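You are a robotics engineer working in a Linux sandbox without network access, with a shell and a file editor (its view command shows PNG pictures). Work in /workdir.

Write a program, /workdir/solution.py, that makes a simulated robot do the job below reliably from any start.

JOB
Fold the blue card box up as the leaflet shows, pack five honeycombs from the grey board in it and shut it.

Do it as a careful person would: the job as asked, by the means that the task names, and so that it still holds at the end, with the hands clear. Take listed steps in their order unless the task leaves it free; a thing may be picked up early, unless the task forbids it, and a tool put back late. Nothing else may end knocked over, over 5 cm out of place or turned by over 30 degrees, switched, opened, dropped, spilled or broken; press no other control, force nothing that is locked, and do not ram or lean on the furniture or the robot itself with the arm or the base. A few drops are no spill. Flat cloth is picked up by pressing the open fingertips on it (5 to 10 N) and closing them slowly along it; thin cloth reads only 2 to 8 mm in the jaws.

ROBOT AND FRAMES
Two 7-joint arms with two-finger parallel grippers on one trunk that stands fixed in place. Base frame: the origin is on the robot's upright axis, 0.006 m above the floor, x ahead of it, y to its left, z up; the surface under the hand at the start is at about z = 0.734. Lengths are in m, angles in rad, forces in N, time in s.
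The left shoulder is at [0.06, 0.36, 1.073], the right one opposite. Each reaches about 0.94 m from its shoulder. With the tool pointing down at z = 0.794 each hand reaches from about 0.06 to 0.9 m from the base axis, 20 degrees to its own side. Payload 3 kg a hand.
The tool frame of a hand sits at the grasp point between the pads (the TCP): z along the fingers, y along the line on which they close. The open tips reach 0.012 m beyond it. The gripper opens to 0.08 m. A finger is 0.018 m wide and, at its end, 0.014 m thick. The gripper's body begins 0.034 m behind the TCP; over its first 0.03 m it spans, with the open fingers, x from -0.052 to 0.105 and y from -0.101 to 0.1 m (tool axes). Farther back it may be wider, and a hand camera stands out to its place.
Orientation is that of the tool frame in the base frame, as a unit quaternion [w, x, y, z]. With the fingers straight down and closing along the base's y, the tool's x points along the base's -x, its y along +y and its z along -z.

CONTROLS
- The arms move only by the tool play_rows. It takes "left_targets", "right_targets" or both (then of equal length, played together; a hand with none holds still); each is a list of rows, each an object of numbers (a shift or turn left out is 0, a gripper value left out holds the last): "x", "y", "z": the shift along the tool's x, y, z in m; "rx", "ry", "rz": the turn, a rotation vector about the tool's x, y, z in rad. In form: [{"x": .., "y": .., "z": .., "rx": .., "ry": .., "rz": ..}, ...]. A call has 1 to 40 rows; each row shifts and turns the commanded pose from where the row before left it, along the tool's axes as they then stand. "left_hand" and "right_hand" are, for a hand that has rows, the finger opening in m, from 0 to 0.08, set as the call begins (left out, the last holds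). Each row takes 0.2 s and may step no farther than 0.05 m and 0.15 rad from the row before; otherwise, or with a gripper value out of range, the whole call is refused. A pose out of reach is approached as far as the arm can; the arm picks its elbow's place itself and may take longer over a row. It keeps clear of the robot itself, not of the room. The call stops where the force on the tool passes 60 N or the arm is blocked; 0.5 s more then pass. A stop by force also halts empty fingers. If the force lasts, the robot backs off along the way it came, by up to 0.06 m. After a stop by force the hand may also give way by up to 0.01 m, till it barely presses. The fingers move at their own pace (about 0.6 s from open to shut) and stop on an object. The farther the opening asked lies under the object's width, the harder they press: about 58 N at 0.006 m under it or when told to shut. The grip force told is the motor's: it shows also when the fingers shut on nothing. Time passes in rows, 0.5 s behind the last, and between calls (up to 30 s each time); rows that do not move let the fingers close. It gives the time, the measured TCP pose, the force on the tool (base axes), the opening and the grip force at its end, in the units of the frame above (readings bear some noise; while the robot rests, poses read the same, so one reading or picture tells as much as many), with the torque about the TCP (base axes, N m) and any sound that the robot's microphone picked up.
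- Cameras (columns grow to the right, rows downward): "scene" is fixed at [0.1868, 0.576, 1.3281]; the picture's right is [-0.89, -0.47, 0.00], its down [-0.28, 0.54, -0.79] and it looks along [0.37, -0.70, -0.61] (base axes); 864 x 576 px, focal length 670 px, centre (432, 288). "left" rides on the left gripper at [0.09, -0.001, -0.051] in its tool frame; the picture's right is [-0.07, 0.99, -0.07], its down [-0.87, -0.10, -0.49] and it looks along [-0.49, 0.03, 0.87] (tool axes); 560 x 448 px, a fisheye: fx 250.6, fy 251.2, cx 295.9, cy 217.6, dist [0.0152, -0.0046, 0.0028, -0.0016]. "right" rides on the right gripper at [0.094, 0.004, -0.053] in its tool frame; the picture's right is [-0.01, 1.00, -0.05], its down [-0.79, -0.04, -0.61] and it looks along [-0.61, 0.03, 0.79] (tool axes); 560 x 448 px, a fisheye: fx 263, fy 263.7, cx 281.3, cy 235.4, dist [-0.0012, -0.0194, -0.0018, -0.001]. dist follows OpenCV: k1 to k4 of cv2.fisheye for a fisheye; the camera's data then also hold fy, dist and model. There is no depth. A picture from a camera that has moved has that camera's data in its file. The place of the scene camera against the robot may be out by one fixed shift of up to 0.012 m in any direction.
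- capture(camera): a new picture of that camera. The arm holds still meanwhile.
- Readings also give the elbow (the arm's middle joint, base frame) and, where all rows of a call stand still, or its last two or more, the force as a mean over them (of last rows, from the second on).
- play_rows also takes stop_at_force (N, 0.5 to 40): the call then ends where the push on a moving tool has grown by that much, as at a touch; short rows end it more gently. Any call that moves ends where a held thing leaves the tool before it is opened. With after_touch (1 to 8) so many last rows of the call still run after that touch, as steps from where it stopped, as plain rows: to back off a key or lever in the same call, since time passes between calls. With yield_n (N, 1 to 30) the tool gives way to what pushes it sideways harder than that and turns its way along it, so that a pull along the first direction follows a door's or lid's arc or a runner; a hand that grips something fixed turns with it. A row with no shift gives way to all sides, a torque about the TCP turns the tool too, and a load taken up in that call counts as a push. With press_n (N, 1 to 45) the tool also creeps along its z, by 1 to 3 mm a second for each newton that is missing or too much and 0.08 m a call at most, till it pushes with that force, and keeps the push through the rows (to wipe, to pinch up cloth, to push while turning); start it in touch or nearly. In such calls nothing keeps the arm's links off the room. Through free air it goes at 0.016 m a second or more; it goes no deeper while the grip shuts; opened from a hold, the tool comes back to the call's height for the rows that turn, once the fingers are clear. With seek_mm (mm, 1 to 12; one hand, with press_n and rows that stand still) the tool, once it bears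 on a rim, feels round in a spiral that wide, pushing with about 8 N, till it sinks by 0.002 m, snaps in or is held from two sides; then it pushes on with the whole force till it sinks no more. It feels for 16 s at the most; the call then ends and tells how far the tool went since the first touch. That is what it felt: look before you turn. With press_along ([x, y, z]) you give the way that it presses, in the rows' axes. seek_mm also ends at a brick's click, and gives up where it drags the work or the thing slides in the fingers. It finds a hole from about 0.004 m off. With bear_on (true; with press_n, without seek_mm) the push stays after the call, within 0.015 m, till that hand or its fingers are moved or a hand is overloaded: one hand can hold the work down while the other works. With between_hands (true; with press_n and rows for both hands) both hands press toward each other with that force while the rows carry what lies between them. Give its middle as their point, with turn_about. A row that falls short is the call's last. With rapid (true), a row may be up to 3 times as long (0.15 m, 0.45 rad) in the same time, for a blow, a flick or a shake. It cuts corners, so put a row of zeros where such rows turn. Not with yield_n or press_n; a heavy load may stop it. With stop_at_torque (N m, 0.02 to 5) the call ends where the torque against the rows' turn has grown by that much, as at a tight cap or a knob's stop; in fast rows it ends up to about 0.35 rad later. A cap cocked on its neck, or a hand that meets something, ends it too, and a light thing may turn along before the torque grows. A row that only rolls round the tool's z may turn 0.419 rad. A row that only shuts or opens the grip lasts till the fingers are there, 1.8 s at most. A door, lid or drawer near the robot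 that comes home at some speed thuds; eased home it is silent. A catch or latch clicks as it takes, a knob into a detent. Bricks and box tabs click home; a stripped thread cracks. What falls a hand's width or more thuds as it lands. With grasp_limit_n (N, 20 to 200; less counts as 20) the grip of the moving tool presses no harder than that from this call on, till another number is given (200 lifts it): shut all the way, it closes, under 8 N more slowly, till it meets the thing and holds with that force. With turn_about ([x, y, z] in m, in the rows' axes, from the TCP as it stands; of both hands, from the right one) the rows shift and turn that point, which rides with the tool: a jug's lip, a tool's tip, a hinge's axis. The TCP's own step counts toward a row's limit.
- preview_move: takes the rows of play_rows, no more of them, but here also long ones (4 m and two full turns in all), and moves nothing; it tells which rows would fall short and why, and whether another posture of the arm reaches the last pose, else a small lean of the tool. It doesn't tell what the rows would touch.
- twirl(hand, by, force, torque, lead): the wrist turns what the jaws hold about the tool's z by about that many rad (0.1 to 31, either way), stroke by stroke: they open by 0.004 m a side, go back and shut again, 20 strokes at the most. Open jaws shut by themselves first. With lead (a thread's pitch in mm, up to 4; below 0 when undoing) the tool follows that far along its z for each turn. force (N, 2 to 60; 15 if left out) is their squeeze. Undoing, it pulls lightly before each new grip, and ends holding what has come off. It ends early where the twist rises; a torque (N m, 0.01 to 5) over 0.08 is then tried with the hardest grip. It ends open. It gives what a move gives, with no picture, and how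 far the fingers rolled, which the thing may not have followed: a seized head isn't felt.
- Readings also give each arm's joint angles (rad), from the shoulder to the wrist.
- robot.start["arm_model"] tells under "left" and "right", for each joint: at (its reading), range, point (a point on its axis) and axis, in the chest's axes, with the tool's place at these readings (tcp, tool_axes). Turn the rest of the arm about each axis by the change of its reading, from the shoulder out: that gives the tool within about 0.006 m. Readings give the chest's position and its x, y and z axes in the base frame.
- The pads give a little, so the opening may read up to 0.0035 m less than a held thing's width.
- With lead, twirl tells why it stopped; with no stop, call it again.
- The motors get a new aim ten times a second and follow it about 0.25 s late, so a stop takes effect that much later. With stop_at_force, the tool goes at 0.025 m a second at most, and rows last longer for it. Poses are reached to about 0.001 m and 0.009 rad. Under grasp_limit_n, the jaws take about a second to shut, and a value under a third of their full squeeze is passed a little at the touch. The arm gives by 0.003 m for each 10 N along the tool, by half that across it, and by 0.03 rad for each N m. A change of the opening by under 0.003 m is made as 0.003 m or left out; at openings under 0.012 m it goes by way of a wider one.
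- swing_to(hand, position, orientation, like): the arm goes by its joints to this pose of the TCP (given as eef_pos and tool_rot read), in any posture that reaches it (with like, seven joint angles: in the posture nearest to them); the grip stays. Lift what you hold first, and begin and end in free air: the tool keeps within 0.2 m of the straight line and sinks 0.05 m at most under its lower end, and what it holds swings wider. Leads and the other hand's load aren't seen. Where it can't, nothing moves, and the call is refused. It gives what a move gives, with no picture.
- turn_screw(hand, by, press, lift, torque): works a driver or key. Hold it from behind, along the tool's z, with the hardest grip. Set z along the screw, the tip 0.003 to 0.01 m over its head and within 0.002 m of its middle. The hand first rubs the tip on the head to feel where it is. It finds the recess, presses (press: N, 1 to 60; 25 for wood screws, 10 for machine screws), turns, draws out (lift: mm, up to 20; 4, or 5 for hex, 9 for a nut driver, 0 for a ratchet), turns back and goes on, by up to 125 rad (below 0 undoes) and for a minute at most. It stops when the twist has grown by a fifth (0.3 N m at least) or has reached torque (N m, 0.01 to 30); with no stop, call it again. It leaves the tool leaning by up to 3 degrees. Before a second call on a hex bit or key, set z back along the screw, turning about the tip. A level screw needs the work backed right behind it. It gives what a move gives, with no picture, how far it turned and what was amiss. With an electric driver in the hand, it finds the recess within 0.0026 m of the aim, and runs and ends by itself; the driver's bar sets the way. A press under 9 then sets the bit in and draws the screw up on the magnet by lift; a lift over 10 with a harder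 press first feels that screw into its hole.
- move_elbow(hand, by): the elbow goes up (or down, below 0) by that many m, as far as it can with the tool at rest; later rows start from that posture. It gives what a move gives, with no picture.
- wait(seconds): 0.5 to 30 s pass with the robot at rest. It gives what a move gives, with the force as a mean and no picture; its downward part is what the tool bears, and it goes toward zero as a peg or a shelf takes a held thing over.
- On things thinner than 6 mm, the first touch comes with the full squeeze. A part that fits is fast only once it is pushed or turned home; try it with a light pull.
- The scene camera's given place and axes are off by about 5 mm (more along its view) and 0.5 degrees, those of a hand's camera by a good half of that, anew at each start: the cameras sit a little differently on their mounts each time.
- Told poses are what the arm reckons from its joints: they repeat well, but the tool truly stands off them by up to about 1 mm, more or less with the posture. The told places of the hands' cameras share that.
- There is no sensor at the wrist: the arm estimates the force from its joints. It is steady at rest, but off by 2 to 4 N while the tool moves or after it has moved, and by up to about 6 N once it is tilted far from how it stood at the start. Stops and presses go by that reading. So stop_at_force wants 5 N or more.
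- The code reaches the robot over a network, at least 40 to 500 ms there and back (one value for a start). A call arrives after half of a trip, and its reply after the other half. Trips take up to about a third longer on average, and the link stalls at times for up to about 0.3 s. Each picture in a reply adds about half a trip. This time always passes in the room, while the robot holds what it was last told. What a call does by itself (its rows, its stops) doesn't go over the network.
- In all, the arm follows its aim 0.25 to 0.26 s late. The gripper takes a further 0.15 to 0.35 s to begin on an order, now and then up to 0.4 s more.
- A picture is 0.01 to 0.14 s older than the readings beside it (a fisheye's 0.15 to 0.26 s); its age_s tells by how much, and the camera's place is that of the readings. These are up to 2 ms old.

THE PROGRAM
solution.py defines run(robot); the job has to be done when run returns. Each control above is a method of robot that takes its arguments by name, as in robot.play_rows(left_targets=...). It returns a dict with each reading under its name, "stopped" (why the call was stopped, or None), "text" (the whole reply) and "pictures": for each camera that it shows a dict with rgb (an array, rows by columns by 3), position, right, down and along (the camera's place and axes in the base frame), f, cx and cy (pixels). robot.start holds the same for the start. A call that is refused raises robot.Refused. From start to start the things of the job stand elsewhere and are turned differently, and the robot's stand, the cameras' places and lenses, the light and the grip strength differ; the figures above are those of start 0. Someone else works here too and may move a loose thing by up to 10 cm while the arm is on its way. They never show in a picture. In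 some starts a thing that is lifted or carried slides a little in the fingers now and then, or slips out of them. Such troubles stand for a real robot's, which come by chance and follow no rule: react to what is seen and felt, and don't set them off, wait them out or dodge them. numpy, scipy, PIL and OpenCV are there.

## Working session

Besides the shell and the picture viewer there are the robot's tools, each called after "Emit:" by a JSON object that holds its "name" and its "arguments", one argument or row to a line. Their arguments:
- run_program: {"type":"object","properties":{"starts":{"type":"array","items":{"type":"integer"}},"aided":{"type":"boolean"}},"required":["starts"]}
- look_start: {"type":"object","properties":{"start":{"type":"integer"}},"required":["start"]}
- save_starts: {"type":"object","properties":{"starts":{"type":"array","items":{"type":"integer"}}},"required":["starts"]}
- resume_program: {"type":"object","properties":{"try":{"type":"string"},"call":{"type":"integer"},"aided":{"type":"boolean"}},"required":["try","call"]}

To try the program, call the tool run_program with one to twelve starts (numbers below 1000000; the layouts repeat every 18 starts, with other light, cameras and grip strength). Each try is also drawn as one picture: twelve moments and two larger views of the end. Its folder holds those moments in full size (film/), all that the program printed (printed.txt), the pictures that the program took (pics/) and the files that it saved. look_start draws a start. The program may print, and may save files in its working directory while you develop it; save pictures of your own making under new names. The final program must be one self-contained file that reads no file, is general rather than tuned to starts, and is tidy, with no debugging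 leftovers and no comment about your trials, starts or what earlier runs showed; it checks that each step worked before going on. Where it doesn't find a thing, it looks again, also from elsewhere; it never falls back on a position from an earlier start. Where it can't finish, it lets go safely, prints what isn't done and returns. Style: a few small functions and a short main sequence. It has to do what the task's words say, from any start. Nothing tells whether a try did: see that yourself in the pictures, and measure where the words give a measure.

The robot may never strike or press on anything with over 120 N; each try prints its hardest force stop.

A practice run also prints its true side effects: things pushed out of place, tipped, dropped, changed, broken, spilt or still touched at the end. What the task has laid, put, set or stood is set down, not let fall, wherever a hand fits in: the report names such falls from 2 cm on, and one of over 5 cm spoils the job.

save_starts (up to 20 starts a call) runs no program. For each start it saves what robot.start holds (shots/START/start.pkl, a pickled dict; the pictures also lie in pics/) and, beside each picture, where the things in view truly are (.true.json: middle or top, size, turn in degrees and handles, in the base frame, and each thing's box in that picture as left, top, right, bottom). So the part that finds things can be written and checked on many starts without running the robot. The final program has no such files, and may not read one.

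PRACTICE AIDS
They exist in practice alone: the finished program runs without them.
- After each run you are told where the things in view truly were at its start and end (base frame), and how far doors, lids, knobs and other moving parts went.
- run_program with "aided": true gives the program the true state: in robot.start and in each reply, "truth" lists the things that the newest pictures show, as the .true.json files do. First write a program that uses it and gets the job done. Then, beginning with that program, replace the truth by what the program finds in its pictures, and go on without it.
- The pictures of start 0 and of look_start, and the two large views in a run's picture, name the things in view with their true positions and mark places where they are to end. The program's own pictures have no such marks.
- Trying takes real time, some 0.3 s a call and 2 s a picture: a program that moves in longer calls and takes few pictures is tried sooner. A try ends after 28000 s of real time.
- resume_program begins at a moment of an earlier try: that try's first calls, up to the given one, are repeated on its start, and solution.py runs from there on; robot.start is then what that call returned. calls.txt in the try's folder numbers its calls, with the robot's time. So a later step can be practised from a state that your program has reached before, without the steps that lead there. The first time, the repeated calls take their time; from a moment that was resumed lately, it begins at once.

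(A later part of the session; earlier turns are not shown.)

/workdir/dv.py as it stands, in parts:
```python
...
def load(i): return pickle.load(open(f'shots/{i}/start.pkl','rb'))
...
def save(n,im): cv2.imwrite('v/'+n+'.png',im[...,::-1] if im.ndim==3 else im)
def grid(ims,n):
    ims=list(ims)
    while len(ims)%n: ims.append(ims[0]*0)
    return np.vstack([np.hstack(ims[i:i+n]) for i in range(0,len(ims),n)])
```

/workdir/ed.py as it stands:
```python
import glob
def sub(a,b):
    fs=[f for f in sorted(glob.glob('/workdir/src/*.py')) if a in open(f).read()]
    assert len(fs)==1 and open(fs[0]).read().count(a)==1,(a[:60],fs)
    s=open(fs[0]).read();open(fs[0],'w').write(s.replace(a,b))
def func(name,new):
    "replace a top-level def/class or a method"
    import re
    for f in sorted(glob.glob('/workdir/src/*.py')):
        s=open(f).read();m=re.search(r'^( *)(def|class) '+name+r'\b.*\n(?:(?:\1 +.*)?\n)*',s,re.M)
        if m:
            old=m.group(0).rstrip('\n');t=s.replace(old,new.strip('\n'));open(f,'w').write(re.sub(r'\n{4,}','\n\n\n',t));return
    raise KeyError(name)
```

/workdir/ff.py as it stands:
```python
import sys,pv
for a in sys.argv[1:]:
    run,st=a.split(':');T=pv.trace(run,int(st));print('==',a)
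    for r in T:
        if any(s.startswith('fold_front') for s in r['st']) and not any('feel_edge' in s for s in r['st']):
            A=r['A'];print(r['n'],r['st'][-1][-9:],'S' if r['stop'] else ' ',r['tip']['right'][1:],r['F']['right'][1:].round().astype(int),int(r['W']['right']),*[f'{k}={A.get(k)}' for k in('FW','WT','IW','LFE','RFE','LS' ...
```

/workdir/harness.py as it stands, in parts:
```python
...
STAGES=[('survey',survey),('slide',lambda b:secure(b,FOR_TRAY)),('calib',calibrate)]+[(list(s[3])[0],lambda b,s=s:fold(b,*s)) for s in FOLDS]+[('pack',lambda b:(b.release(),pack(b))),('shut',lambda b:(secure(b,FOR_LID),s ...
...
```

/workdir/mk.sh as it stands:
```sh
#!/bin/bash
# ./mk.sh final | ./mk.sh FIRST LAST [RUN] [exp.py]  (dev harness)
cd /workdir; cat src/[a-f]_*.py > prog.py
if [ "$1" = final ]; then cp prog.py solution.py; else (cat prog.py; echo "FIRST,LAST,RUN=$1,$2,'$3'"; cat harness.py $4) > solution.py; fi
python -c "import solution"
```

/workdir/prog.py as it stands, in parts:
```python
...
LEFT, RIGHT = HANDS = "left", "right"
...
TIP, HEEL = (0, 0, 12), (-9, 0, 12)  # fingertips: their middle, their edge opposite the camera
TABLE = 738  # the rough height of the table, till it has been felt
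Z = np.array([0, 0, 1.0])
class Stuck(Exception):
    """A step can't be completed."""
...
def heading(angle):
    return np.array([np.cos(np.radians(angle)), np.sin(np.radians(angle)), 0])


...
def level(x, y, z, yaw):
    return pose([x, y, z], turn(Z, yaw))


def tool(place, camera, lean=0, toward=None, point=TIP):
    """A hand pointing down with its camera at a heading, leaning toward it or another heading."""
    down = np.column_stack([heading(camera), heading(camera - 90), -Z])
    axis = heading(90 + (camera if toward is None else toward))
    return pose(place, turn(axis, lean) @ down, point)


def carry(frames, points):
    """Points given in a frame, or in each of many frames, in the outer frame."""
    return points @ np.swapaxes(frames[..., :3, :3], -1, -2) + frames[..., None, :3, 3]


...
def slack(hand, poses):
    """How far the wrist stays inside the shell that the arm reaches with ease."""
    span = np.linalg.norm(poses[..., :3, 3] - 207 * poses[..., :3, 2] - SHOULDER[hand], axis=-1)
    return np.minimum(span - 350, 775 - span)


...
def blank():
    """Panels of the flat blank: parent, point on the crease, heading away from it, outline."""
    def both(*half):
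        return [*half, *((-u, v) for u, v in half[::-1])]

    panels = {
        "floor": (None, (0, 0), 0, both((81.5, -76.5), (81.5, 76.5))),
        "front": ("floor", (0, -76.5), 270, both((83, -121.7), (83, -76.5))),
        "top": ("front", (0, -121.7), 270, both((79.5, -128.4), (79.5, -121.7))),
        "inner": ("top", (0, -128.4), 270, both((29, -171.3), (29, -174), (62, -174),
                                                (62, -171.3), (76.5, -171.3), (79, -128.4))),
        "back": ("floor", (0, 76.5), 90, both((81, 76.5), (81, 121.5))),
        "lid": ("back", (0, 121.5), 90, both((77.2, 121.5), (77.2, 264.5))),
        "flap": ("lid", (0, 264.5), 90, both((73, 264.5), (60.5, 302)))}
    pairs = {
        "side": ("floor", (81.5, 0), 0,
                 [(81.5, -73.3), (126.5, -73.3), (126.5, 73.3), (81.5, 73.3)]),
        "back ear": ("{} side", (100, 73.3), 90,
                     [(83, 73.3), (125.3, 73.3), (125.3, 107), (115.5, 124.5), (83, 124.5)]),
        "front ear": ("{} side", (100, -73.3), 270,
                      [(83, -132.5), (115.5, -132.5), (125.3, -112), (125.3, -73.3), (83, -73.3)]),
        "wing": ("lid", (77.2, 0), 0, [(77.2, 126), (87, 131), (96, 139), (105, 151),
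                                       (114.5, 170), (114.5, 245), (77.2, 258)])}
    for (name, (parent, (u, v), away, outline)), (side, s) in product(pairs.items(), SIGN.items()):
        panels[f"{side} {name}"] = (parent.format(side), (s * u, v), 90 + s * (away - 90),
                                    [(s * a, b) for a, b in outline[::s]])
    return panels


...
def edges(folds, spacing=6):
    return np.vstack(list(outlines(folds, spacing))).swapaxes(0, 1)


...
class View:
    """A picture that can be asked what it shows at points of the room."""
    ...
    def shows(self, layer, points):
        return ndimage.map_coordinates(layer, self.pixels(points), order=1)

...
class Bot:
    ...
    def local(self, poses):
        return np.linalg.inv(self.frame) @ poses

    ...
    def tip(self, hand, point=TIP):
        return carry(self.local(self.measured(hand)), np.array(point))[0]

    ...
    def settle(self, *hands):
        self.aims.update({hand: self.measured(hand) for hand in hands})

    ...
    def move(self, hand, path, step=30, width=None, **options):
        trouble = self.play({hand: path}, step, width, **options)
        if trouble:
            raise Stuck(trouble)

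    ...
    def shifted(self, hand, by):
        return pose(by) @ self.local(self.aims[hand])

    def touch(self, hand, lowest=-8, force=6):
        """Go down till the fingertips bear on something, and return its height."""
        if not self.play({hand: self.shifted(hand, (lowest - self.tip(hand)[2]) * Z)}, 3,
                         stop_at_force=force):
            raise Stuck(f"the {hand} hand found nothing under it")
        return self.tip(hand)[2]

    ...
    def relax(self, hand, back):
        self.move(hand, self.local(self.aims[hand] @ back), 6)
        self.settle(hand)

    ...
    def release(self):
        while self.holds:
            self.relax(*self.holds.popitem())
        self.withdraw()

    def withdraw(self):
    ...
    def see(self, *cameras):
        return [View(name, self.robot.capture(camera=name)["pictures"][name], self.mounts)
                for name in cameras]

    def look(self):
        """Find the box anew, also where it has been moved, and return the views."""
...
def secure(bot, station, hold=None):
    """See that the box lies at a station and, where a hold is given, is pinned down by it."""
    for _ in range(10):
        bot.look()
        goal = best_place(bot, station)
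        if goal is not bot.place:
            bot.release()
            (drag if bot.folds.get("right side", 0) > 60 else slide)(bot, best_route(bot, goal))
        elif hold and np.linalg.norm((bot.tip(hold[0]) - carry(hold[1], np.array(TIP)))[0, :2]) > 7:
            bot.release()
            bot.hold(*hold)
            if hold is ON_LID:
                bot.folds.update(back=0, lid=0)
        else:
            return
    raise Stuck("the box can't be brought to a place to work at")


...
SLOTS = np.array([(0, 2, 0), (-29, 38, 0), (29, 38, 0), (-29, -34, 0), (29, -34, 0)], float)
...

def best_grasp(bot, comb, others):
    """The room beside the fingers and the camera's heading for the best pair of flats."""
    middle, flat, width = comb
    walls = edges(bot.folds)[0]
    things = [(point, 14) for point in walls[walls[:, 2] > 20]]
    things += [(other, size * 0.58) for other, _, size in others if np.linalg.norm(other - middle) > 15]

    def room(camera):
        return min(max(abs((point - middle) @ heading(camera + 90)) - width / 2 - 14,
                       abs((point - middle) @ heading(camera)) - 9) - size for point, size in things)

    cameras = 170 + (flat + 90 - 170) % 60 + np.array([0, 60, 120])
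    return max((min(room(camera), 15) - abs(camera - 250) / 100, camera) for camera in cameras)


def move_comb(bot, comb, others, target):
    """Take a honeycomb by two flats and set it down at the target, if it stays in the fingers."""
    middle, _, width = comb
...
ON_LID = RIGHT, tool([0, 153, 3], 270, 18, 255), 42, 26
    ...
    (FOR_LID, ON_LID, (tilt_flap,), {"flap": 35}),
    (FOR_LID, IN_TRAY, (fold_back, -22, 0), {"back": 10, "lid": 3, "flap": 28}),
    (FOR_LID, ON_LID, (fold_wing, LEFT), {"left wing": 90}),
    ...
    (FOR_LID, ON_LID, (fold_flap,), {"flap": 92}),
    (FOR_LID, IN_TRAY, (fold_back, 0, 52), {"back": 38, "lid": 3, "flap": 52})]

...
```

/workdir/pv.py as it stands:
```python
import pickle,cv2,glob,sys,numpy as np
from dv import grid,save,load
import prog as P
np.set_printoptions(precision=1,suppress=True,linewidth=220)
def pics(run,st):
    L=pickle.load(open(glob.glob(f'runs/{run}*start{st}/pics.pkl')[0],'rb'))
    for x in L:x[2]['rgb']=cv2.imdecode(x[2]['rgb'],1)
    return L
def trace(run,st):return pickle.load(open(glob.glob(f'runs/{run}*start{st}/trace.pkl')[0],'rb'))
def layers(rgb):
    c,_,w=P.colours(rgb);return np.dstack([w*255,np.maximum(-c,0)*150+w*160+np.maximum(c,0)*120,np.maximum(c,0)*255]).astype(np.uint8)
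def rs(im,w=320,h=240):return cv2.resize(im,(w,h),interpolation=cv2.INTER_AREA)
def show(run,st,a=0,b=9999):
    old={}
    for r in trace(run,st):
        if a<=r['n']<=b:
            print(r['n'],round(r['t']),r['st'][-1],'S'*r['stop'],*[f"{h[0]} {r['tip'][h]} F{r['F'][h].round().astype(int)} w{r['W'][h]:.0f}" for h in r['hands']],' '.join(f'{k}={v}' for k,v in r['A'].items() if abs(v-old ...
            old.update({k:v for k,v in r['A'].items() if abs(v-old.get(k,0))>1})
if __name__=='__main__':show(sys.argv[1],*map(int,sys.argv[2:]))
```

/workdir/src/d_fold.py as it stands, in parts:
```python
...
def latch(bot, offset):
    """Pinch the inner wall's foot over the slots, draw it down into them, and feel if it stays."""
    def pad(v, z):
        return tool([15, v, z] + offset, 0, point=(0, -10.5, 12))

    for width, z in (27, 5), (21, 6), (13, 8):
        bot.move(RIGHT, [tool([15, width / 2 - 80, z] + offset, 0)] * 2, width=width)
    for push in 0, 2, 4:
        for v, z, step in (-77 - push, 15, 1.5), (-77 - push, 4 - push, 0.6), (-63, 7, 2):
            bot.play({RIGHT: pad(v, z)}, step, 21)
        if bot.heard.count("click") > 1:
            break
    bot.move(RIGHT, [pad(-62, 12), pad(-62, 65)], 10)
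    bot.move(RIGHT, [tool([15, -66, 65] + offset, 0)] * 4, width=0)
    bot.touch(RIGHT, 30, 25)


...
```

```bash
cd /workdir && grep -v "held thing" runs/056_start8/dev.txt | cut -c1-170; python ff.py 056:8 | sed 's/ LFE=.*//' | tail -n +13 | head -24
```

```text
   gauge False 182 [45, 88, 92]
  ! 201 latch:670 {'heard': 'click, click'}
7 front call 208 t 543 err [-5.3 -6.7 -0.7] -3.8 LS=89 FW=89 LFE=90 WT=87 IW=92 RS=89 RFE=90 clr 10 l7 hand 178
   drag 217 to [570.  90. 745. -10.] err [-0.8 -1.2 -0.7] 1.0
8 flap call 237 t 604 err [-0.4 -0.  -0.7] 0.1 LBE=84 FLAP=36 clr 41 hand l6 223
9 back call 259 t 660 err [ 0.4  1.7 -0.7] -0.0 LBE=88 BW=9 FLAP=30 clr 36 hand l7 252
   secure 268 [-3.2  3.6 12.3] -0.8
10 left wing call 278 t 708 err [-3.1  2.7 12.3] -1.8 LW=94 clr 42 hand l6 264
   secure 280 [-2.5  3.2 12.3] -1.4
11 right wing call 290 t 742 err [-2.5  3.2 12.3] -0.4 RW=94 clr 26 wrist l7 283
   secure 292 [-2.7  3.7 12.3] -0.6
12 flap call 300 t 774 err [-2.7  3.7 12.3] -0.6 FLAP=95 clr 64 hand l7 298
   secure 316 [-1.5  9.7 -0.7] -0.1
13 back call 329 t 844 err [-1.3  8.7 -0.7] -0.1 BW=38 FLAP=54 clr 17 hand l7 322
14 pack call 373 t 942 err [-2.3  8.6 -0.7] -0.1  clr 125 hand l6 372
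FAILED Stuck("stopped in row 7 (right hand): the force on the tool changed by as m ['<lambda>:923', 'pack:775', 'move_comb:755', 'ease:347', 'move:343']
162 tride:640   [-62.2  49.3] [-3  3] 33 FW=90 WT=71 IW=2
163 front:657   [-62.3   6.4] [ 2 10] 33 FW=90 WT=98 IW=52
164 latch:667 S [-64.9   6.2] [-1  3] 24 FW=90 WT=92 IW=67
165 latch:667   [-64.8   6.3] [-9  7] 24 FW=90 WT=90 IW=69
166 latch:667   [-65.5   6.7] [0 3] 23 FW=89 WT=89 IW=72
167 latch:667   [-69.    8.2] [7 2] 17 FW=90 WT=73 IW=96
168 latch:670   [-80.1  15. ] [17 -3] 23 FW=89 WT=74 IW=97
169 latch:670   [-80.1  10. ] [12 12] 22 FW=89 WT=73 IW=98
170 latch:670   [-73.6   5.1] [-11   2] 21 FW=89 WT=73 IW=98
171 latch:670   [-82.1  14.9] [16 -6] 23 FW=89 WT=73 IW=99
172 latch:670   [-81.8   6.8] [10  8] 22 FW=89 WT=72 IW=101
173 latch:670   [-74.4   4.9] [-16   1] 21 FW=89 WT=72 IW=101
174 latch:670   [-83.8  15. ] [15 -4] 23 FW=89 WT=71 IW=102
175 latch:670   [-83.7   4.6] [10  7] 23 FW=89 WT=70 IW=104
176 latch:670   [-74.8   4.2] [-16   0] 22 FW=89 WT=70 IW=104
177 latch:673   [-68.5  64.7] [1 0] 21 FW=54 WT=56 IW=60
178 latch:674   [-62.4  64.7] [0 0] 0 FW=54 WT=56 IW=60
179 touch:354 S [-60.6  48.5] [0 5] 0 FW=57 WT=51 IW=70
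185 front:644   [-101.    73.6] [0 0] 60 FW=53 WT=51 IW=62
186 front:645   [-55.5  42.7] [-4  1] 60 FW=82 WT=51 IW=61
187 tride:640   [-58.5  44.9] [-1 -1] 50 FW=85 WT=51 IW=61
188 tride:640   [-62.1  47.7] [ 0 -1] 41 FW=87 WT=51 IW=61
189 tride:640   [-65.6  49.3] [-1  1] 33 FW=88 WT=51 IW=61
190 front:657   [-69.    4.6] [-3 10] 33 FW=88 WT=70 IW=88
```

```bash
cd /workdir && cat > t25.py <<'E'
from pv import *
L=[x for x in pics('056',8) if x[0]>329]
print([(x[0],x[1]) for x in L])
ims=[]
for x in L[:4]:ims+=[rs(x[2]['rgb'],420,336)]
for x in L[:4]:ims+=[rs(layers(x[2]['rgb']),420,336)]
save(grid(ims,4),'v/a.png') if False else cv2.imwrite('v/a.png',np.vstack([np.hstack(ims[:4]),np.hstack(ims[4:])])[...,::-1])
E
python t25.py; python pv.py 056 8 330 348 | cut -c1-90
```

```text
[(333, 'right'), (335, 'right'), (337, 'right'), (348, 'right'), (350, 'right'), (352, 'right'), (363, 'right'), (365, 'right'), (367, 'right'), (374, 'scene'), (375, 'left'), (376, 'right')]
330 847 relax:378  r [-38.  -40.3   3. ] F[0 0 3] w20 IW=92 FW=89 WT=87 LS=89 FLAP=54 LBE=
331 849 withdraw:400  r [  25.9 -168.6  190.2] F[-3  2  0] w20 RW=94 BW=38 e [-2.3  8.6 -0
332 852 peer:720  r [ 71.  -13.4 103.7] F[-1  1  2] w20 RBE=90 e [-2.3  8.6 -0.7] -0.1
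334 856 peer:720  r [  99.5 -125.7  145. ] F[-2  0  1] w20  e [-2.3  8.6 -0.7] -0.1
336 858 peer:720  r [  86.8 -132.9   84.2] F[-1  0  2] w20  e [-2.3  8.6 -0.7] -0.1
338 862 move_comb:745  r [  87.3 -204.5   55.9] F[0 0 0] w46  e [-2.3  8.6 -0.7] -0.1
339 866 touch:354 S r [  87.4 -204.9   17.9] F[-1  1  2] w46  e [-2.3  8.6 -0.7] -0.1
340 867 move_comb:749  r [  87.3 -204.2   22.6] F[ 1  0 -1] w46  e [-2.3  8.6 -0.7] -0.1
341 870 move_comb:750  r [  87.3 -204.2   22.7] F[ 0  1 -1] w36  e [-2.3  8.6 -0.7] -0.1
342 873 move_comb:754  r [ 0.9  1.9 60.3] F[-1  0  0] w36  e [-2.3  8.6 -0.7] -0.1
343 876 move_comb:755  r [ 0.2  2.7 28.2] F[0 1 3] w36  e [-2.3  8.6 -0.7] -0.1
344 878 touch:354 S r [0.8 2.1 7.2] F[0 0 3] w36  e [-2.3  8.6 -0.7] -0.1
345 880 move_comb:757  r [0.8 2.1 7.2] F[0 0 2] w44  e [-2.3  8.6 -0.7] -0.1
346 882 move_comb:758  r [ 0.8  1.8 67.4] F[-1  1 -1] w44  e [-2.3  8.6 -0.7] -0.1
347 886 peer:720  r [ 71.3 -12.8 104. ] F[-2  1  2] w44  e [-2.3  8.6 -0.7] -0.1
```

View /workdir/v/a.png

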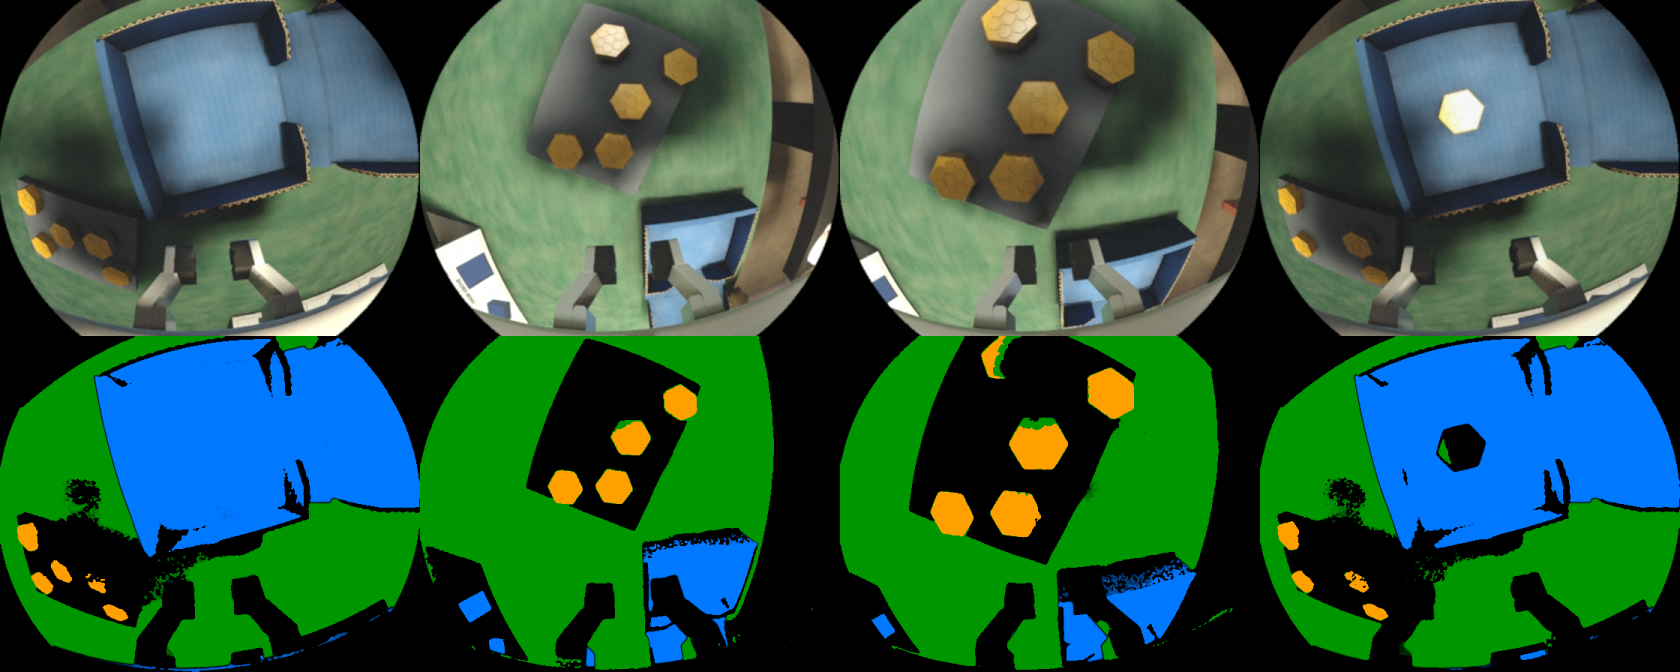

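```bash
cd /workdir && ls shots/3 shots/3/pics; python - <<'E'
import json
t=json.load(open('/workdir/shots/8/pics/000_right.true.json'));t=t if isinstance(t,list) else list(t.values())[-1]
print([x for x in t if x['name']=='honeycomb'][:1],{x['name'] for x in t})
E
cat > t26.py <<'E'
from pv import *
import json
def truth(st):
    out={}
    for c in 'scene','left','right':
        t=json.load(open(f'shots/{st}/pics/000_{c}.true.json'));t=t if isinstance(t,list) else list(t.values())[-1]
        for x in t:
            if x['name']=='honeycomb':out[tuple(x['centre'])]=x
    return list(out.values())
M={k:np.zeros(6) for k in('scene','left','right')}
if __name__=='__main__':
  ims=[]
  for st in range(36):
    S=pickle.load(open(f'shots/{st}/start.pkl','rb'));v=P.View('right',S['pictures']['right'],M);T=truth(st)
    C=np.array([t['centre'] for t in T])*1000;m=C.mean(0)+[0,0,9]
    g=m+np.insert(np.moveaxis(np.mgrid[-130:130:1.5,-130:130:1.5],0,-1),2,0,axis=-1)
    rgb=S['pictures']['right']['rgb']
    ims.append(np.dstack([v.shows(rgb[...,k],g) for k in range(3)]))
  cv2.imwrite('v/a.png',np.vstack([np.hstack(ims[i:i+9]) for i in range(0,36,9)])[...,::-1])
E
python t26.py
```

```text
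shots/3:
pics
start.pkl

shots/3/pics:
000_left.json
000_left.png
000_left.true.json
000_right.json
000_right.png
000_right.true.json
000_scene.json
000_scene.png
000_scene.true.json
[{'name': 'honeycomb', 'centre': [0.703, -0.108, 0.771], 'size': [0.037, 0.043, 0.017], 'yaw': 71.0, 'tilt': 0, 'foot_top_z': [0.763, 0.779], 'box': [325, 254, 348, 275]}] {'blue card box left back ear', 'blue card box right side', 'honeycomb', 'blue card box inside', 'blue card box front wall', 'blue card box right front ear', 'blue card box back wall', 'blue card box left side', 'blue card box', 'blue card box wall top', 'blue card box inner wall', 'blue card box left front ear'}
```

View /workdir/v/a.png

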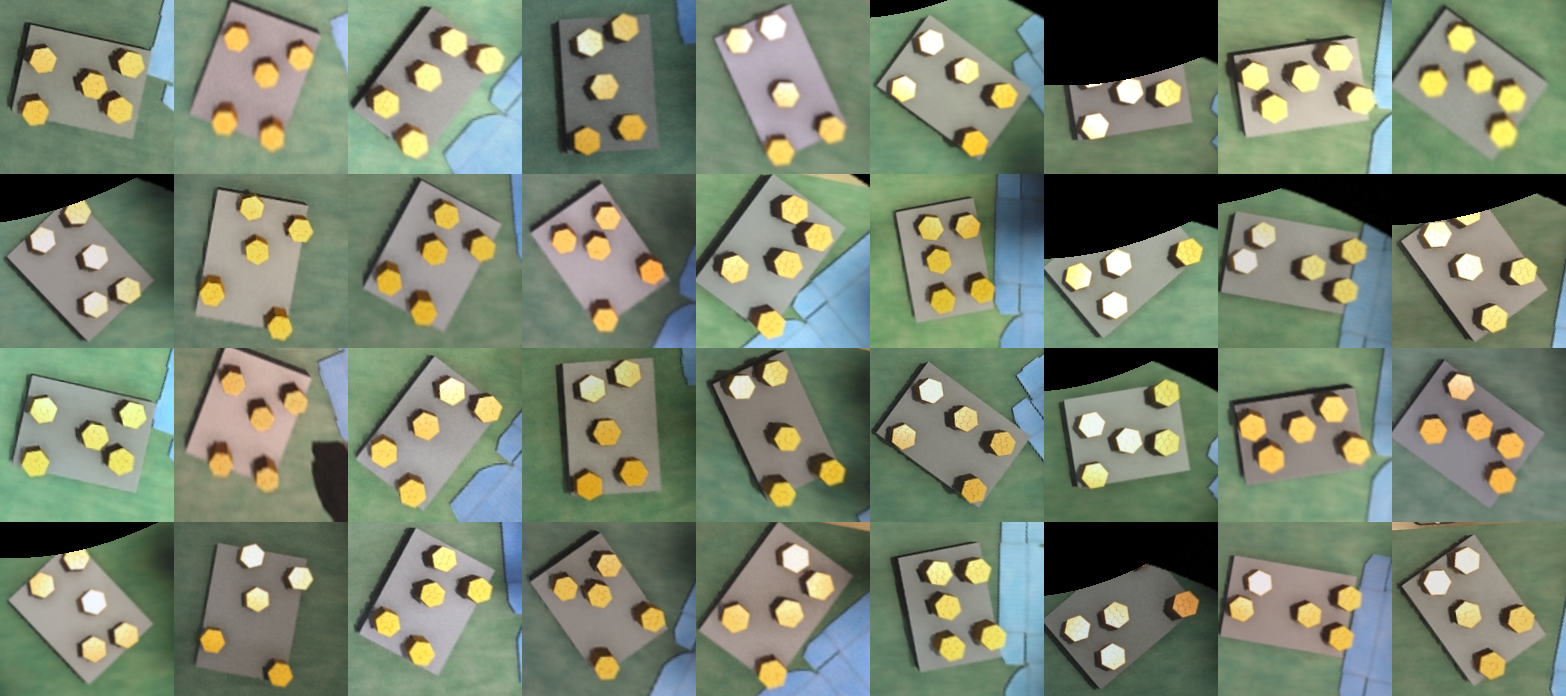

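```bash
cd /workdir && python - <<'E'
from ed import *
func('honeycombs','''
def honeycombs(view, frame, middle, span=170):
    """Middle, heading of a flat and width of each hexagon, bright in red, on a level with a point."""
    def square(half):
        return np.insert(np.moveaxis(np.mgrid[-half:half + 1, -half:half + 1], 0, -1), 2, 0, axis=-1)

    grid = middle + square(span)
    red, green, _ = (view.shows(layer, carry(frame, grid))
                     for layer in cv2.split(np.float32(view.lens["rgb"])))
    slope = np.array(np.gradient(ndimage.gaussian_filter(np.log(red + 20), 1.2)))
    slope /= np.hypot(*slope) + 0.012
    inflow = -np.gradient(slope[0], axis=0) - np.gradient(slope[1], axis=1)
    shapes, scores, found = list(product(range(0, 60, 4), range(28, 45, 2))), [], []
    for flat, width in shapes:
        radius = np.max([square(27) @ heading(flat + a) for a in range(0, 360, 60)], axis=0)
        scores.append(cv2.filter2D(inflow, -1, np.clip(width / 2 + 0.5 - radius, 0, 1) / 3.46 / width))
    best = np.max(scores, axis=0) * (ndimage.uniform_filter(red - 0.88 * green, 15) > 0)
    while best.max() > 0.55:
        i, j = np.unravel_index(best.argmax(), best.shape)
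        found.append((grid[i, j] * [1, 1, 0], *shapes[np.argmax([score[i, j] for score in scores])], best.max()))
        best[np.linalg.norm(grid - grid[i, j], axis=-1) < 27] = 0
    return found
''')
E
./mk.sh 7 15 050; cat > t27.py <<'E'
from t26 import *
import time
src=open('prog.py').read().replace('best.max() > 0.55','best.max() > 0.35');G={};exec(src,G)
E=[];FP=[];miss=[]
def ev(v,T,tag):
    C=np.array([t['centre'] for t in T])*1000;m=C.mean(0)+[0,0,9]
    F=G['honeycombs'](v,np.eye(4),m)
    for f in F:
        d=np.linalg.norm((C-f[0])[:,:2],axis=1);k=d.argmin()
        if d[k]<10:E.append((d[k],(f[1]-T[k]['yaw']+30)%60-30,f[2]-T[k]['size'][0]*1000,f[3]))
        else:FP.append((round(float(f[3]),2),tag))
for st in range(36):
    S=pickle.load(open(f'shots/{st}/start.pkl','rb'));t0=time.time();ev(P.View('right',S['pictures']['right'],M),truth(st),st)
print(time.time()-t0);E=np.array(E);np.set_printoptions(precision=2)
print(len(E),np.percentile(E,[0,2,10,50,90,98,100],axis=0));print(sorted(FP)[::-1][:10])
for x in pics('056',8):
    if x[0] in(333,335,337,348,350):
        v=P.View('right',x[2],x[5]);fr=P.level(*x[3]);m=P.carry(np.linalg.inv(fr),v.eye)[0];m[2]=21 if x[0] in(333,348) else 35
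        print(x[0],[(*f[0][:2].round().astype(int).tolist(),f[1],f[2],round(float(f[3]),2)) for f in G['honeycombs'](v,fr,m)])
print([(P.carry(np.linalg.inv(fr),np.array(t['centre'])*1000)[0][:2],round((t['yaw']-x[3][3])%60)) for t in truth(8)])
E
python t27.py
```

```text
1.2101516723632812
173 [[ 0.57 -3.   -5.    0.37]
 [ 0.87 -3.   -2.    0.8 ]
 [ 1.34 -2.   -2.    0.85]
 [ 3.23  0.   -1.    0.89]
 [ 6.55  2.    1.    0.91]
 [ 8.11  2.56  1.    0.92]
 [ 9.65  6.    2.    0.94]]
[(0.84, 19), (0.83, 19), (0.82, 19), (0.63, 22), (0.62, 19), (0.62, 15), (0.61, 35), (0.6, 21), (0.6, 12), (0.6, 4)]
333 [(119, -174, 28, 44, 0.76), (168, 16, 4, 34, 0.58), (168, -174, 0, 28, 0.52), (63, -173, 36, 30, 0.48), (95, -109, 36, 28, 0.45), (-165, -174, 0, 30, 0.45), (-98, -2, 0, 30, 0.45), (96, 64, 52, 28, 0.41), (-137, -123, 56, 28, 0.39), (-123, -157, 56, 28, 0.39), (141, -80, 28, 28, 0.39), (168, -87, 0, 28, 0.36), (-100, -29, 0, 44, 0.36), (-145, -92, 32, 28, 0.36), (140, -130, 44, 28, 0.35)]
335 [(105, -274, 16, 36, 0.94), (87, -207, 24, 36, 0.93), (33, -244, 56, 36, 0.93), (107, -157, 20, 36, 0.9), (161, -160, 20, 36, 0.89), (120, -312, 20, 28, 0.53), (92, -121, 8, 28, 0.42), (51, -206, 32, 28, 0.42), (158, -230, 36, 34, 0.4), (173, -207, 32, 28, 0.39), (147, -255, 24, 32, 0.36)]
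337 [(87, -207, 24, 36, 0.93), (33, -244, 56, 36, 0.93), (105, -273, 16, 36, 0.93), (107, -157, 20, 36, 0.92), (161, -160, 20, 36, 0.86), (27, -37, 28, 40, 0.63), (83, -38, 20, 40, 0.56), (134, -37, 28, 28, 0.51), (52, -75, 52, 34, 0.51), (47, -197, 36, 34, 0.5), (144, -284, 32, 32, 0.42), (161, -208, 28, 40, 0.41), (64, -274, 48, 30, 0.39), (196, -178, 24, 28, 0.37), (133, -76, 20, 28, 0.36)]
348 [(1, 0, 0, 36, 0.93), (119, -173, 28, 44, 0.74), (168, -173, 0, 28, 0.55), (168, -101, 28, 42, 0.48), (-99, -2, 0, 28, 0.48), (-118, -169, 20, 34, 0.47), (96, -113, 40, 34, 0.45), (168, 62, 28, 32, 0.43), (139, -114, 20, 40, 0.39), (168, 26, 0, 28, 0.38), (-86, 101, 24, 28, 0.38), (93, 66, 4, 32, 0.37), (-93, 31, 20, 28, 0.37), (-147, -98, 12, 28, 0.37), (-100, -29, 0, 42, 0.37), (-137, -129, 0, 28, 0.37)]
350 [(105, -274, 16, 36, 0.94), (33, -244, 56, 36, 0.93), (109, -157, 20, 36, 0.9), (162, -161, 20, 36, 0.9), (123, -310, 40, 28, 0.52), (64, -206, 40, 44, 0.47), (94, -122, 4, 28, 0.46), (17, -41, 20, 40, 0.41), (156, -224, 36, 44, 0.39), (173, -203, 44, 34, 0.36)]
[(array([ 162.97, -160.83]), 20), (array([ 105.02, -275.21]), 14), (array([  88.38, -207.98]), 26), (array([ 108.59, -156.21]), 20), (array([  33.3 , -243.96]), 57)]
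```

```bash
cd /workdir && python - <<'E'
from ed import *
sub("while best.max() > 0.55:","while best.max() > 0.7:")
sub(" for score in scores])], best.max()))"," for score in scores])]))")
sub('"floor": (None, (0, 0), 0,','"floor": (None, (0, 76.5), 270,')
sub("""            if hold is ON_LID:
                bot.folds.update(back=0, lid=0)
""","""            if hold is ON_LID:  # this tips the tray up by the back wall's bend
                bot.folds["floor"] = bot.folds.get("back", 0)
""")
sub("""            self.relax(*self.holds.popitem())
""","""            self.relax(*self.holds.popitem())
        self.folds["floor"] = 0
""")
sub('{"back": 10, "lid": 3, "flap": 28}','{"back": 9, "flap": 30}')
sub('{"back": 38, "lid": 3, "flap": 52}','{"back": 38, "flap": 54}')
sub("""    for width, z in (27, 5), (21, 6), (13, 8):
        bot.move(RIGHT, [tool([15, width / 2 - 80, z] + offset, 0)] * 2, width=width)
""","""    for width, v, z, rows in (27, -66, 5, 2), (20, -70, 6, 2), (0, -73.5, 8, 30):
        bot.move(RIGHT, [tool([15, v, z] + offset, 0)] * rows, width=width)
""")
func('peer','''
def peer(bot, spot, height):
    """The honeycombs that the right hand's camera sees from straight above a spot."""
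    posts = [tool(spot + height * Z, camera, -15, point=EYE) for camera in (270, 300, 240, 330, 210, 180)]
    bot.move(RIGHT, max(posts, key=lambda post: min(slack(RIGHT, bot.frame @ post), 25)), 40)
    bot.settle(RIGHT)
    return honeycombs(bot.see(RIGHT)[0], bot.frame, spot)
''')
sub("TABLE = 738","EYE = (92, 0, -52)  # the hand camera's place on the tool\nTABLE = 738")
func('best_grasp','''
def best_grasp(bot, comb, others):
    """The room beside the fingers, the camera's heading and the lean for the best pair of flats."""
    middle, flat, width = comb
    walls = edges(bot.folds)[0]
    things = [(point, 12) for point in walls[walls[:, 2] > 20]]
    things += [(other, size * 0.55) for other, _, size in others if np.linalg.norm(other - middle) > 15]

    def worth(camera, lean):
        room = min(max(abs((point - middle) @ heading(camera + 90)) - width / 2 - 14,
                       abs((point - middle) @ heading(camera)) - 9) - size for point, size in things)
        reach = slack(RIGHT, bot.frame @ tool(middle + 40 * Z, camera, lean))
        return min(room, 15) + min(reach, 0) / 3 - abs(lean) / 10 - abs(camera - 250) / 100

    cameras = 150 + (flat - 60) % 60 + np.array([0, 60, 120])
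    return max((worth(*choice), *choice) for choice in product(cameras, (0, -9, -18)))
''')
func('move_comb','''
def move_comb(bot, comb, others, slot):
    """Take a honeycomb by two flats and set it down in a slot, or back if that isn't free."""
    middle, _, width = comb
    room, camera, lean = best_grasp(bot, comb, others)
    bot.move(RIGHT, [tool(middle + z * Z, camera, lean) for z in (90, 58)], width=width + np.clip(room, 8, 14))
    foot = bot.touch(RIGHT)
    if foot > 27:
        raise Stuck("the fingers came down on something")
    grip = tool(middle + (foot + 5) * Z, camera, lean)
    bot.move(RIGHT, grip, 5)
    bot.move(RIGHT, [grip] * 7, width=0, grasp_limit_n=25)
    for spot, facing, floor in (slot, 270, 3), (middle, camera, foot):
        bot.move(RIGHT, [bot.shifted(RIGHT, (62 - bot.tip(RIGHT)[2]) * Z),
                         tool(spot + 62 * Z, facing, lean)], 20)
        if bot.width(RIGHT) < 12:
            raise Stuck("no honeycomb is between the fingers")
        if bot.touch(RIGHT) < floor + 14:
            break
    bot.move(RIGHT, [bot.shifted(RIGHT, 0.5 * Z)] * 4, width=bot.width(RIGHT) + 7)
    bot.move(RIGHT, bot.shifted(RIGHT, 60 * Z), 15)
''')
func('pack','''
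def pack_one(bot):
    """Look at the tray and fill one more of its slots. Returns whether all five were in already."""
    bot.look()
    inside = [comb for comb in peer(bot, 21 * Z, 170) if max(abs(comb[0])) < 75]
    if len(inside) >= 5:
        return True
    board = carry(bot.local(np.eye(4)), bot.table.board)[0] * [1, 1, 0]
    loose = [comb for comb in peer(bot, board + 36 * Z, 200) if max(abs(comb[0])) > 85]
    if not loose:
        raise Stuck("no honeycomb is in view")
    spot = max(loose, key=lambda comb: best_grasp(bot, comb, loose))[0]
    near = peer(bot, spot + 36 * Z, 140) or loose
    slot = max(SLOTS, key=lambda slot: min([42] + [np.linalg.norm(c[0] - slot) for c in inside]))
    move_comb(bot, min(near, key=lambda comb: np.linalg.norm(comb[0] - spot)), near, slot)


def pack(bot):
    for _ in range(12):
        if pack_one(bot):
            return
    raise Stuck("not all five honeycombs are in the box")
''')
E
cat > e3.py <<'E'
def exp(b):
    b.folds.update(lid=0);b.release();pack(b)
STAGES[14]=('pack',exp)
E
./mk.sh 14 15 056 e3.py
```

```text
(no output)
```

Emit:
{"name": "resume_program", "arguments": {
  "try": "056_start8",
  "call": 329,
  "aided": true
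}}

```text
start 8: the program ran to its end; ended at 1121 s after 120 calls; force stops 0; side effects: none; picture: runs/057_start8/film.png
truly, at the start (base frame, m): blue card box middle [0.67, 0.211, 0.746], turned -18.0 degrees; honeycomb middle [0.703, -0.108, 0.771], turned 71.0 degrees; blue card box inside top [0.671, 0.212, 0.747], turned -18.0 degrees; honeycomb middle [0.628, -0.212, 0.771], turned 5.0 degrees; honeycomb middle [0.622, -0.143, 0.771], turned -43.0 degrees; honeycomb middle [0.65, -0.095, 0.771], turned 71.0 degrees; honeycomb middle [0.562, -0.17, 0.771], turned -12.0 degrees; blue card box left side middle [0.571, 0.242, 0.746], turned to 0.0 degrees (shut 90.0, open 0.0); blue card box front wall middle [0.64, 0.116, 0.746], turned to -0.0 degrees (shut 90.0, open 0.0); blue card box left front ear middle [0.54, 0.145, 0.746], turned to -0.0 degrees (shut 90.0, open 0.0); blue card box wall top middle [0.632, 0.091, 0.746], turned to -0.0 degrees (shut 90.0, open 0.0); blue card box inner wall middle [0.624, 0.067, 0.746], turned to 0.0 degrees (shut 90.0, open 0.0); blue card box left back ear middle [0.601, 0.336, 0.746], turned to 0.0 degrees (shut 90.0, open 0.0); blue card box back wall middle [0.7, 0.305, 0.746], turned to -0.0 degrees (shut 90.0, open 0.0); blue card box right side middle [0.769, 0.179, 0.746], turned to 0.0 degrees (shut 90.0, open 0.0); blue card box right front ear middle [0.738, 0.082, 0.746], turned to -0.0 degrees (shut 90.0, open 0.0)
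truly, at the end (base frame, m): blue card box middle [0.566, 0.085, 0.746], turned -9.0 degrees; honeycomb middle [0.568, 0.089, 0.756], turned -8.0 degrees; blue card box inside top [0.566, 0.087, 0.747], turned -9.0 degrees; honeycomb middle [0.545, 0.129, 0.756], turned -8.0 degrees; honeycomb middle [0.602, 0.12, 0.756], turned 50.0 degrees; honeycomb middle [0.534, 0.058, 0.756], turned 171.0 degrees; honeycomb middle [0.59, 0.049, 0.756], turned 111.0 degrees; blue card box wall top middle [0.555, 0.013, 0.791], turned to 87.2 degrees (shut 90.0, open 0.0); blue card box front wall middle [0.554, 0.009, 0.769], turned to 89.4 degrees (shut 90.0, open 0.0); blue card box lid flap middle [0.556, 0.02, 0.772], turned to 87.8 degrees (shut 90.0, open 0.0); blue card box inner wall middle [0.556, 0.016, 0.769], turned to 91.9 degrees (shut 90.0, open 0.0); blue card box left front ear middle [0.502, 0.021, 0.769], turned to 89.6 degrees (shut 90.0, open 0.0); grey board middle [0.643, -0.155, 0.754], turned -36.0 degrees; blue card box back wall middle [0.578, 0.162, 0.769], turned to 88.2 degrees (shut 90.0, open 0.0); blue card box left back ear middle [0.521, 0.166, 0.769], turned to 89.4 degrees (shut 90.0, open 0.0); blue card box lid middle [0.567, 0.092, 0.791], turned to 92.0 degrees (shut 90.0, open 0.0)
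truly, parts that move: blue card box left side turns from 90 (shut) to 0 (open) degrees: 0 at the start, 0 to 90.7 on the way, 89 at the end; blue card box front wall turns from 90 (shut) to 0 (open) degrees: -0 at the start, -0 to 98.6 on the way, 89.4 at the end; blue card box left front ear turns from 90 (shut) to 0 (open) degrees: -0 at the start, -0 to 132.5 on the way, 89.6 at the end; blue card box wall top turns from 90 (shut) to 0 (open) degrees: -0 at the start, -0 to 97.9 on the way, 87.2 at the end; blue card box inner wall turns from 90 (shut) to 0 (open) degrees: 0 at the start, 0 to 109.7 on the way, 91.9 at the end; blue card box left back ear turns from 90 (shut) to 0 (open) degrees: 0 at the start, 0 to 90.1 on the way, 89.4 at the end; blue card box back wall turns from 90 (shut) to 0 (open) degrees: -0 at the start, -0.2 to 90.6 on the way, 88.2 at the end; blue card box right side turns from 90 (shut) to 0 (open) degrees: 0 at the start, 0 to 90.6 on the way, 89.9 at the end
```

```bash
cd /workdir && cat runs/057_start8/dev.txt | cut -c1-190; python pv.py 057 8 | grep -A40 'shut' | cut -c1-140
```

```text
14 pack call 427 t 1054 err [-1.2 -1.8 -0.7] -0.1  clr -8 hand l6 335
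15 shut call 449 t 1121 err [-1.6 -1.8 -0.7] -0.2 BW=88 LID=92 FLAP=88 clr 36 hand palm 441
432 1065 shut:805  l [  0.  351.9  46.4] F[-1  1  1] w0  e [-1.6 -1.8 -0.7] -0.2
433 1068 shut:806  l [  0.1 352.7   3.4] F[-1  1  1] w0  e [-1.6 -1.8 -0.7] -0.2
434 1070 shut:807  r [ -0.6 -98.7  57.2] F[-1  2  4] w0  e [-1.6 -1.8 -0.7] -0.2
435 1072 shut:808  r [ -0.9 -87.8  34.1] F[-1 -2  1] w0  e
436 1081 shut:809  l [  0.1 176.1  72.7] F[-2  1  0] w0 LID=5 BW=73 e
437 1087 shut:809  l [ 0.3 92.  35.1] F[0 3 2] w0 BW=91 LBE=90 LID=49 FLAP=38 e
438 1090 shut:811  r [  -0.1 -128.6   98. ] F[0 1 0] w0 FLAP=50 e [-1.6 -1.8 -0.7] -0.2
439 1091 shut:812  l [-0.4 91.5 30.8] F[0 1 2] w0 LID=67 e [-1.6 -1.8 -0.7] -0.2
440 1095 shut:813  r [ -0.3 -64.3  74.8] F[ 0 -1  2] w0 FLAP=114 BW=87 LID=71 e [-1.6 -1.8 -0.7] -0.2
441 1098 shut:814  l [-0.2 91.6 34.3] F[0 2 4] w0 r [  0.1 -74.9  52.8] F[ 0 -1  2] w0 FLAP=105 BW=90 LID=80 e [-1.6 -1.8 -0.7] -0.2
442 1100 shut:817  r [  -1. -168.   97.] F[-2  1  0] w0 FLAP=96 e [-1.6 -1.8 -0.7] -0.2
443 1101 shut:818  l [-0.3 96.  35.7] F[0 2 1] w0 BW=88 LID=91 e [-1.6 -1.8 -0.7] -0.2
444 1104 shut:819  l [  0.3 162.9 120. ] F[-2  0  0] w0 FLAP=88 e [-1.6 -1.8 -0.7] -0.2
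445 1106 shut:820  r [  0.  -52.2  73.7] F[-1  1  2] w0  e [-1.6 -1.8 -0.7] -0.2
446 1110 shut:821  r [ -0.2 -52.2  47.5] F[-2  1  3] w0  e [-1.6 -1.8 -0.7] -0.2
447 1117 wait:367   e [-1.6 -1.8 -0.7] -0.2
448 1119 withdraw:408  l [-33.1 216.7 189.5] F[0 0 0] w0  e [-1.6 -1.8 -0.7] -0.2
449 1121 withdraw:408  r [  25.4 -168.3  189. ] F[-1  2  1] w0  e [-1.6 -1.8 -0.7] -0.2
```

View /workdir/runs/057_start8/film.png

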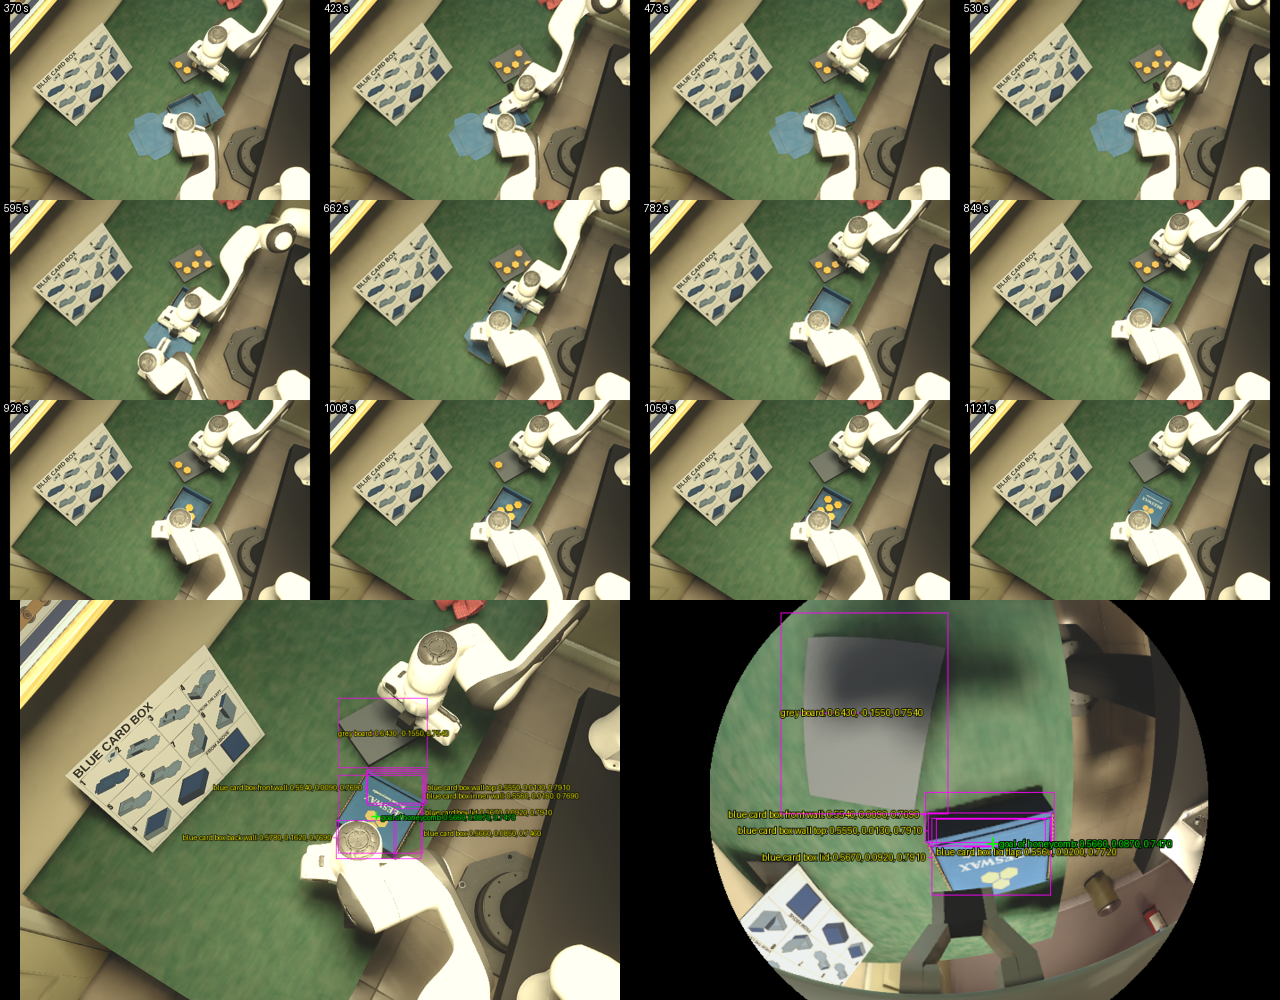

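```bash
cd /workdir; python - <<'E'
import pv
for r in pv.trace('057',8):
    if r['c'][0]<30:print(r['n'],r['st'][-1],r['c'],r['tip'],r['F']['left'].round())
E
```

```text
335 peer:727 (-8, 'hand', 'l6') {'left': array([-33. , 208. , 189.4]), 'right': array([-36.2,  62.2, 105.1])} [-1. -1. -1.]
353 peer:727 (-6, 'hand', 'l6') {'left': array([-33.3, 207.9, 189.3]), 'right': array([-35.9,  61.8, 105.1])} [ 1.  0. -1.]
371 peer:727 (-5, 'hand', 'l6') {'left': array([-33.2, 208.1, 189. ]), 'right': array([-35.9,  62. , 105.4])} [-1.  1. -1.]
389 peer:727 (-7, 'hand', 'l6') {'left': array([-33.2, 208.3, 189.2]), 'right': array([-35.9,  61.8, 105.4])} [-0.  1.  0.]
408 peer:727 (3, 'hand', 'l6') {'left': array([-33.6, 216.8, 189.3]), 'right': array([-35.3,  61.7, 106.7])} [-1.  1.  0.]
426 peer:727 (1, 'hand', 'l6') {'left': array([-33.4, 216.7, 189.3]), 'right': array([-35.5,  62.3, 105. ])} [-1.  1.  1.]
```

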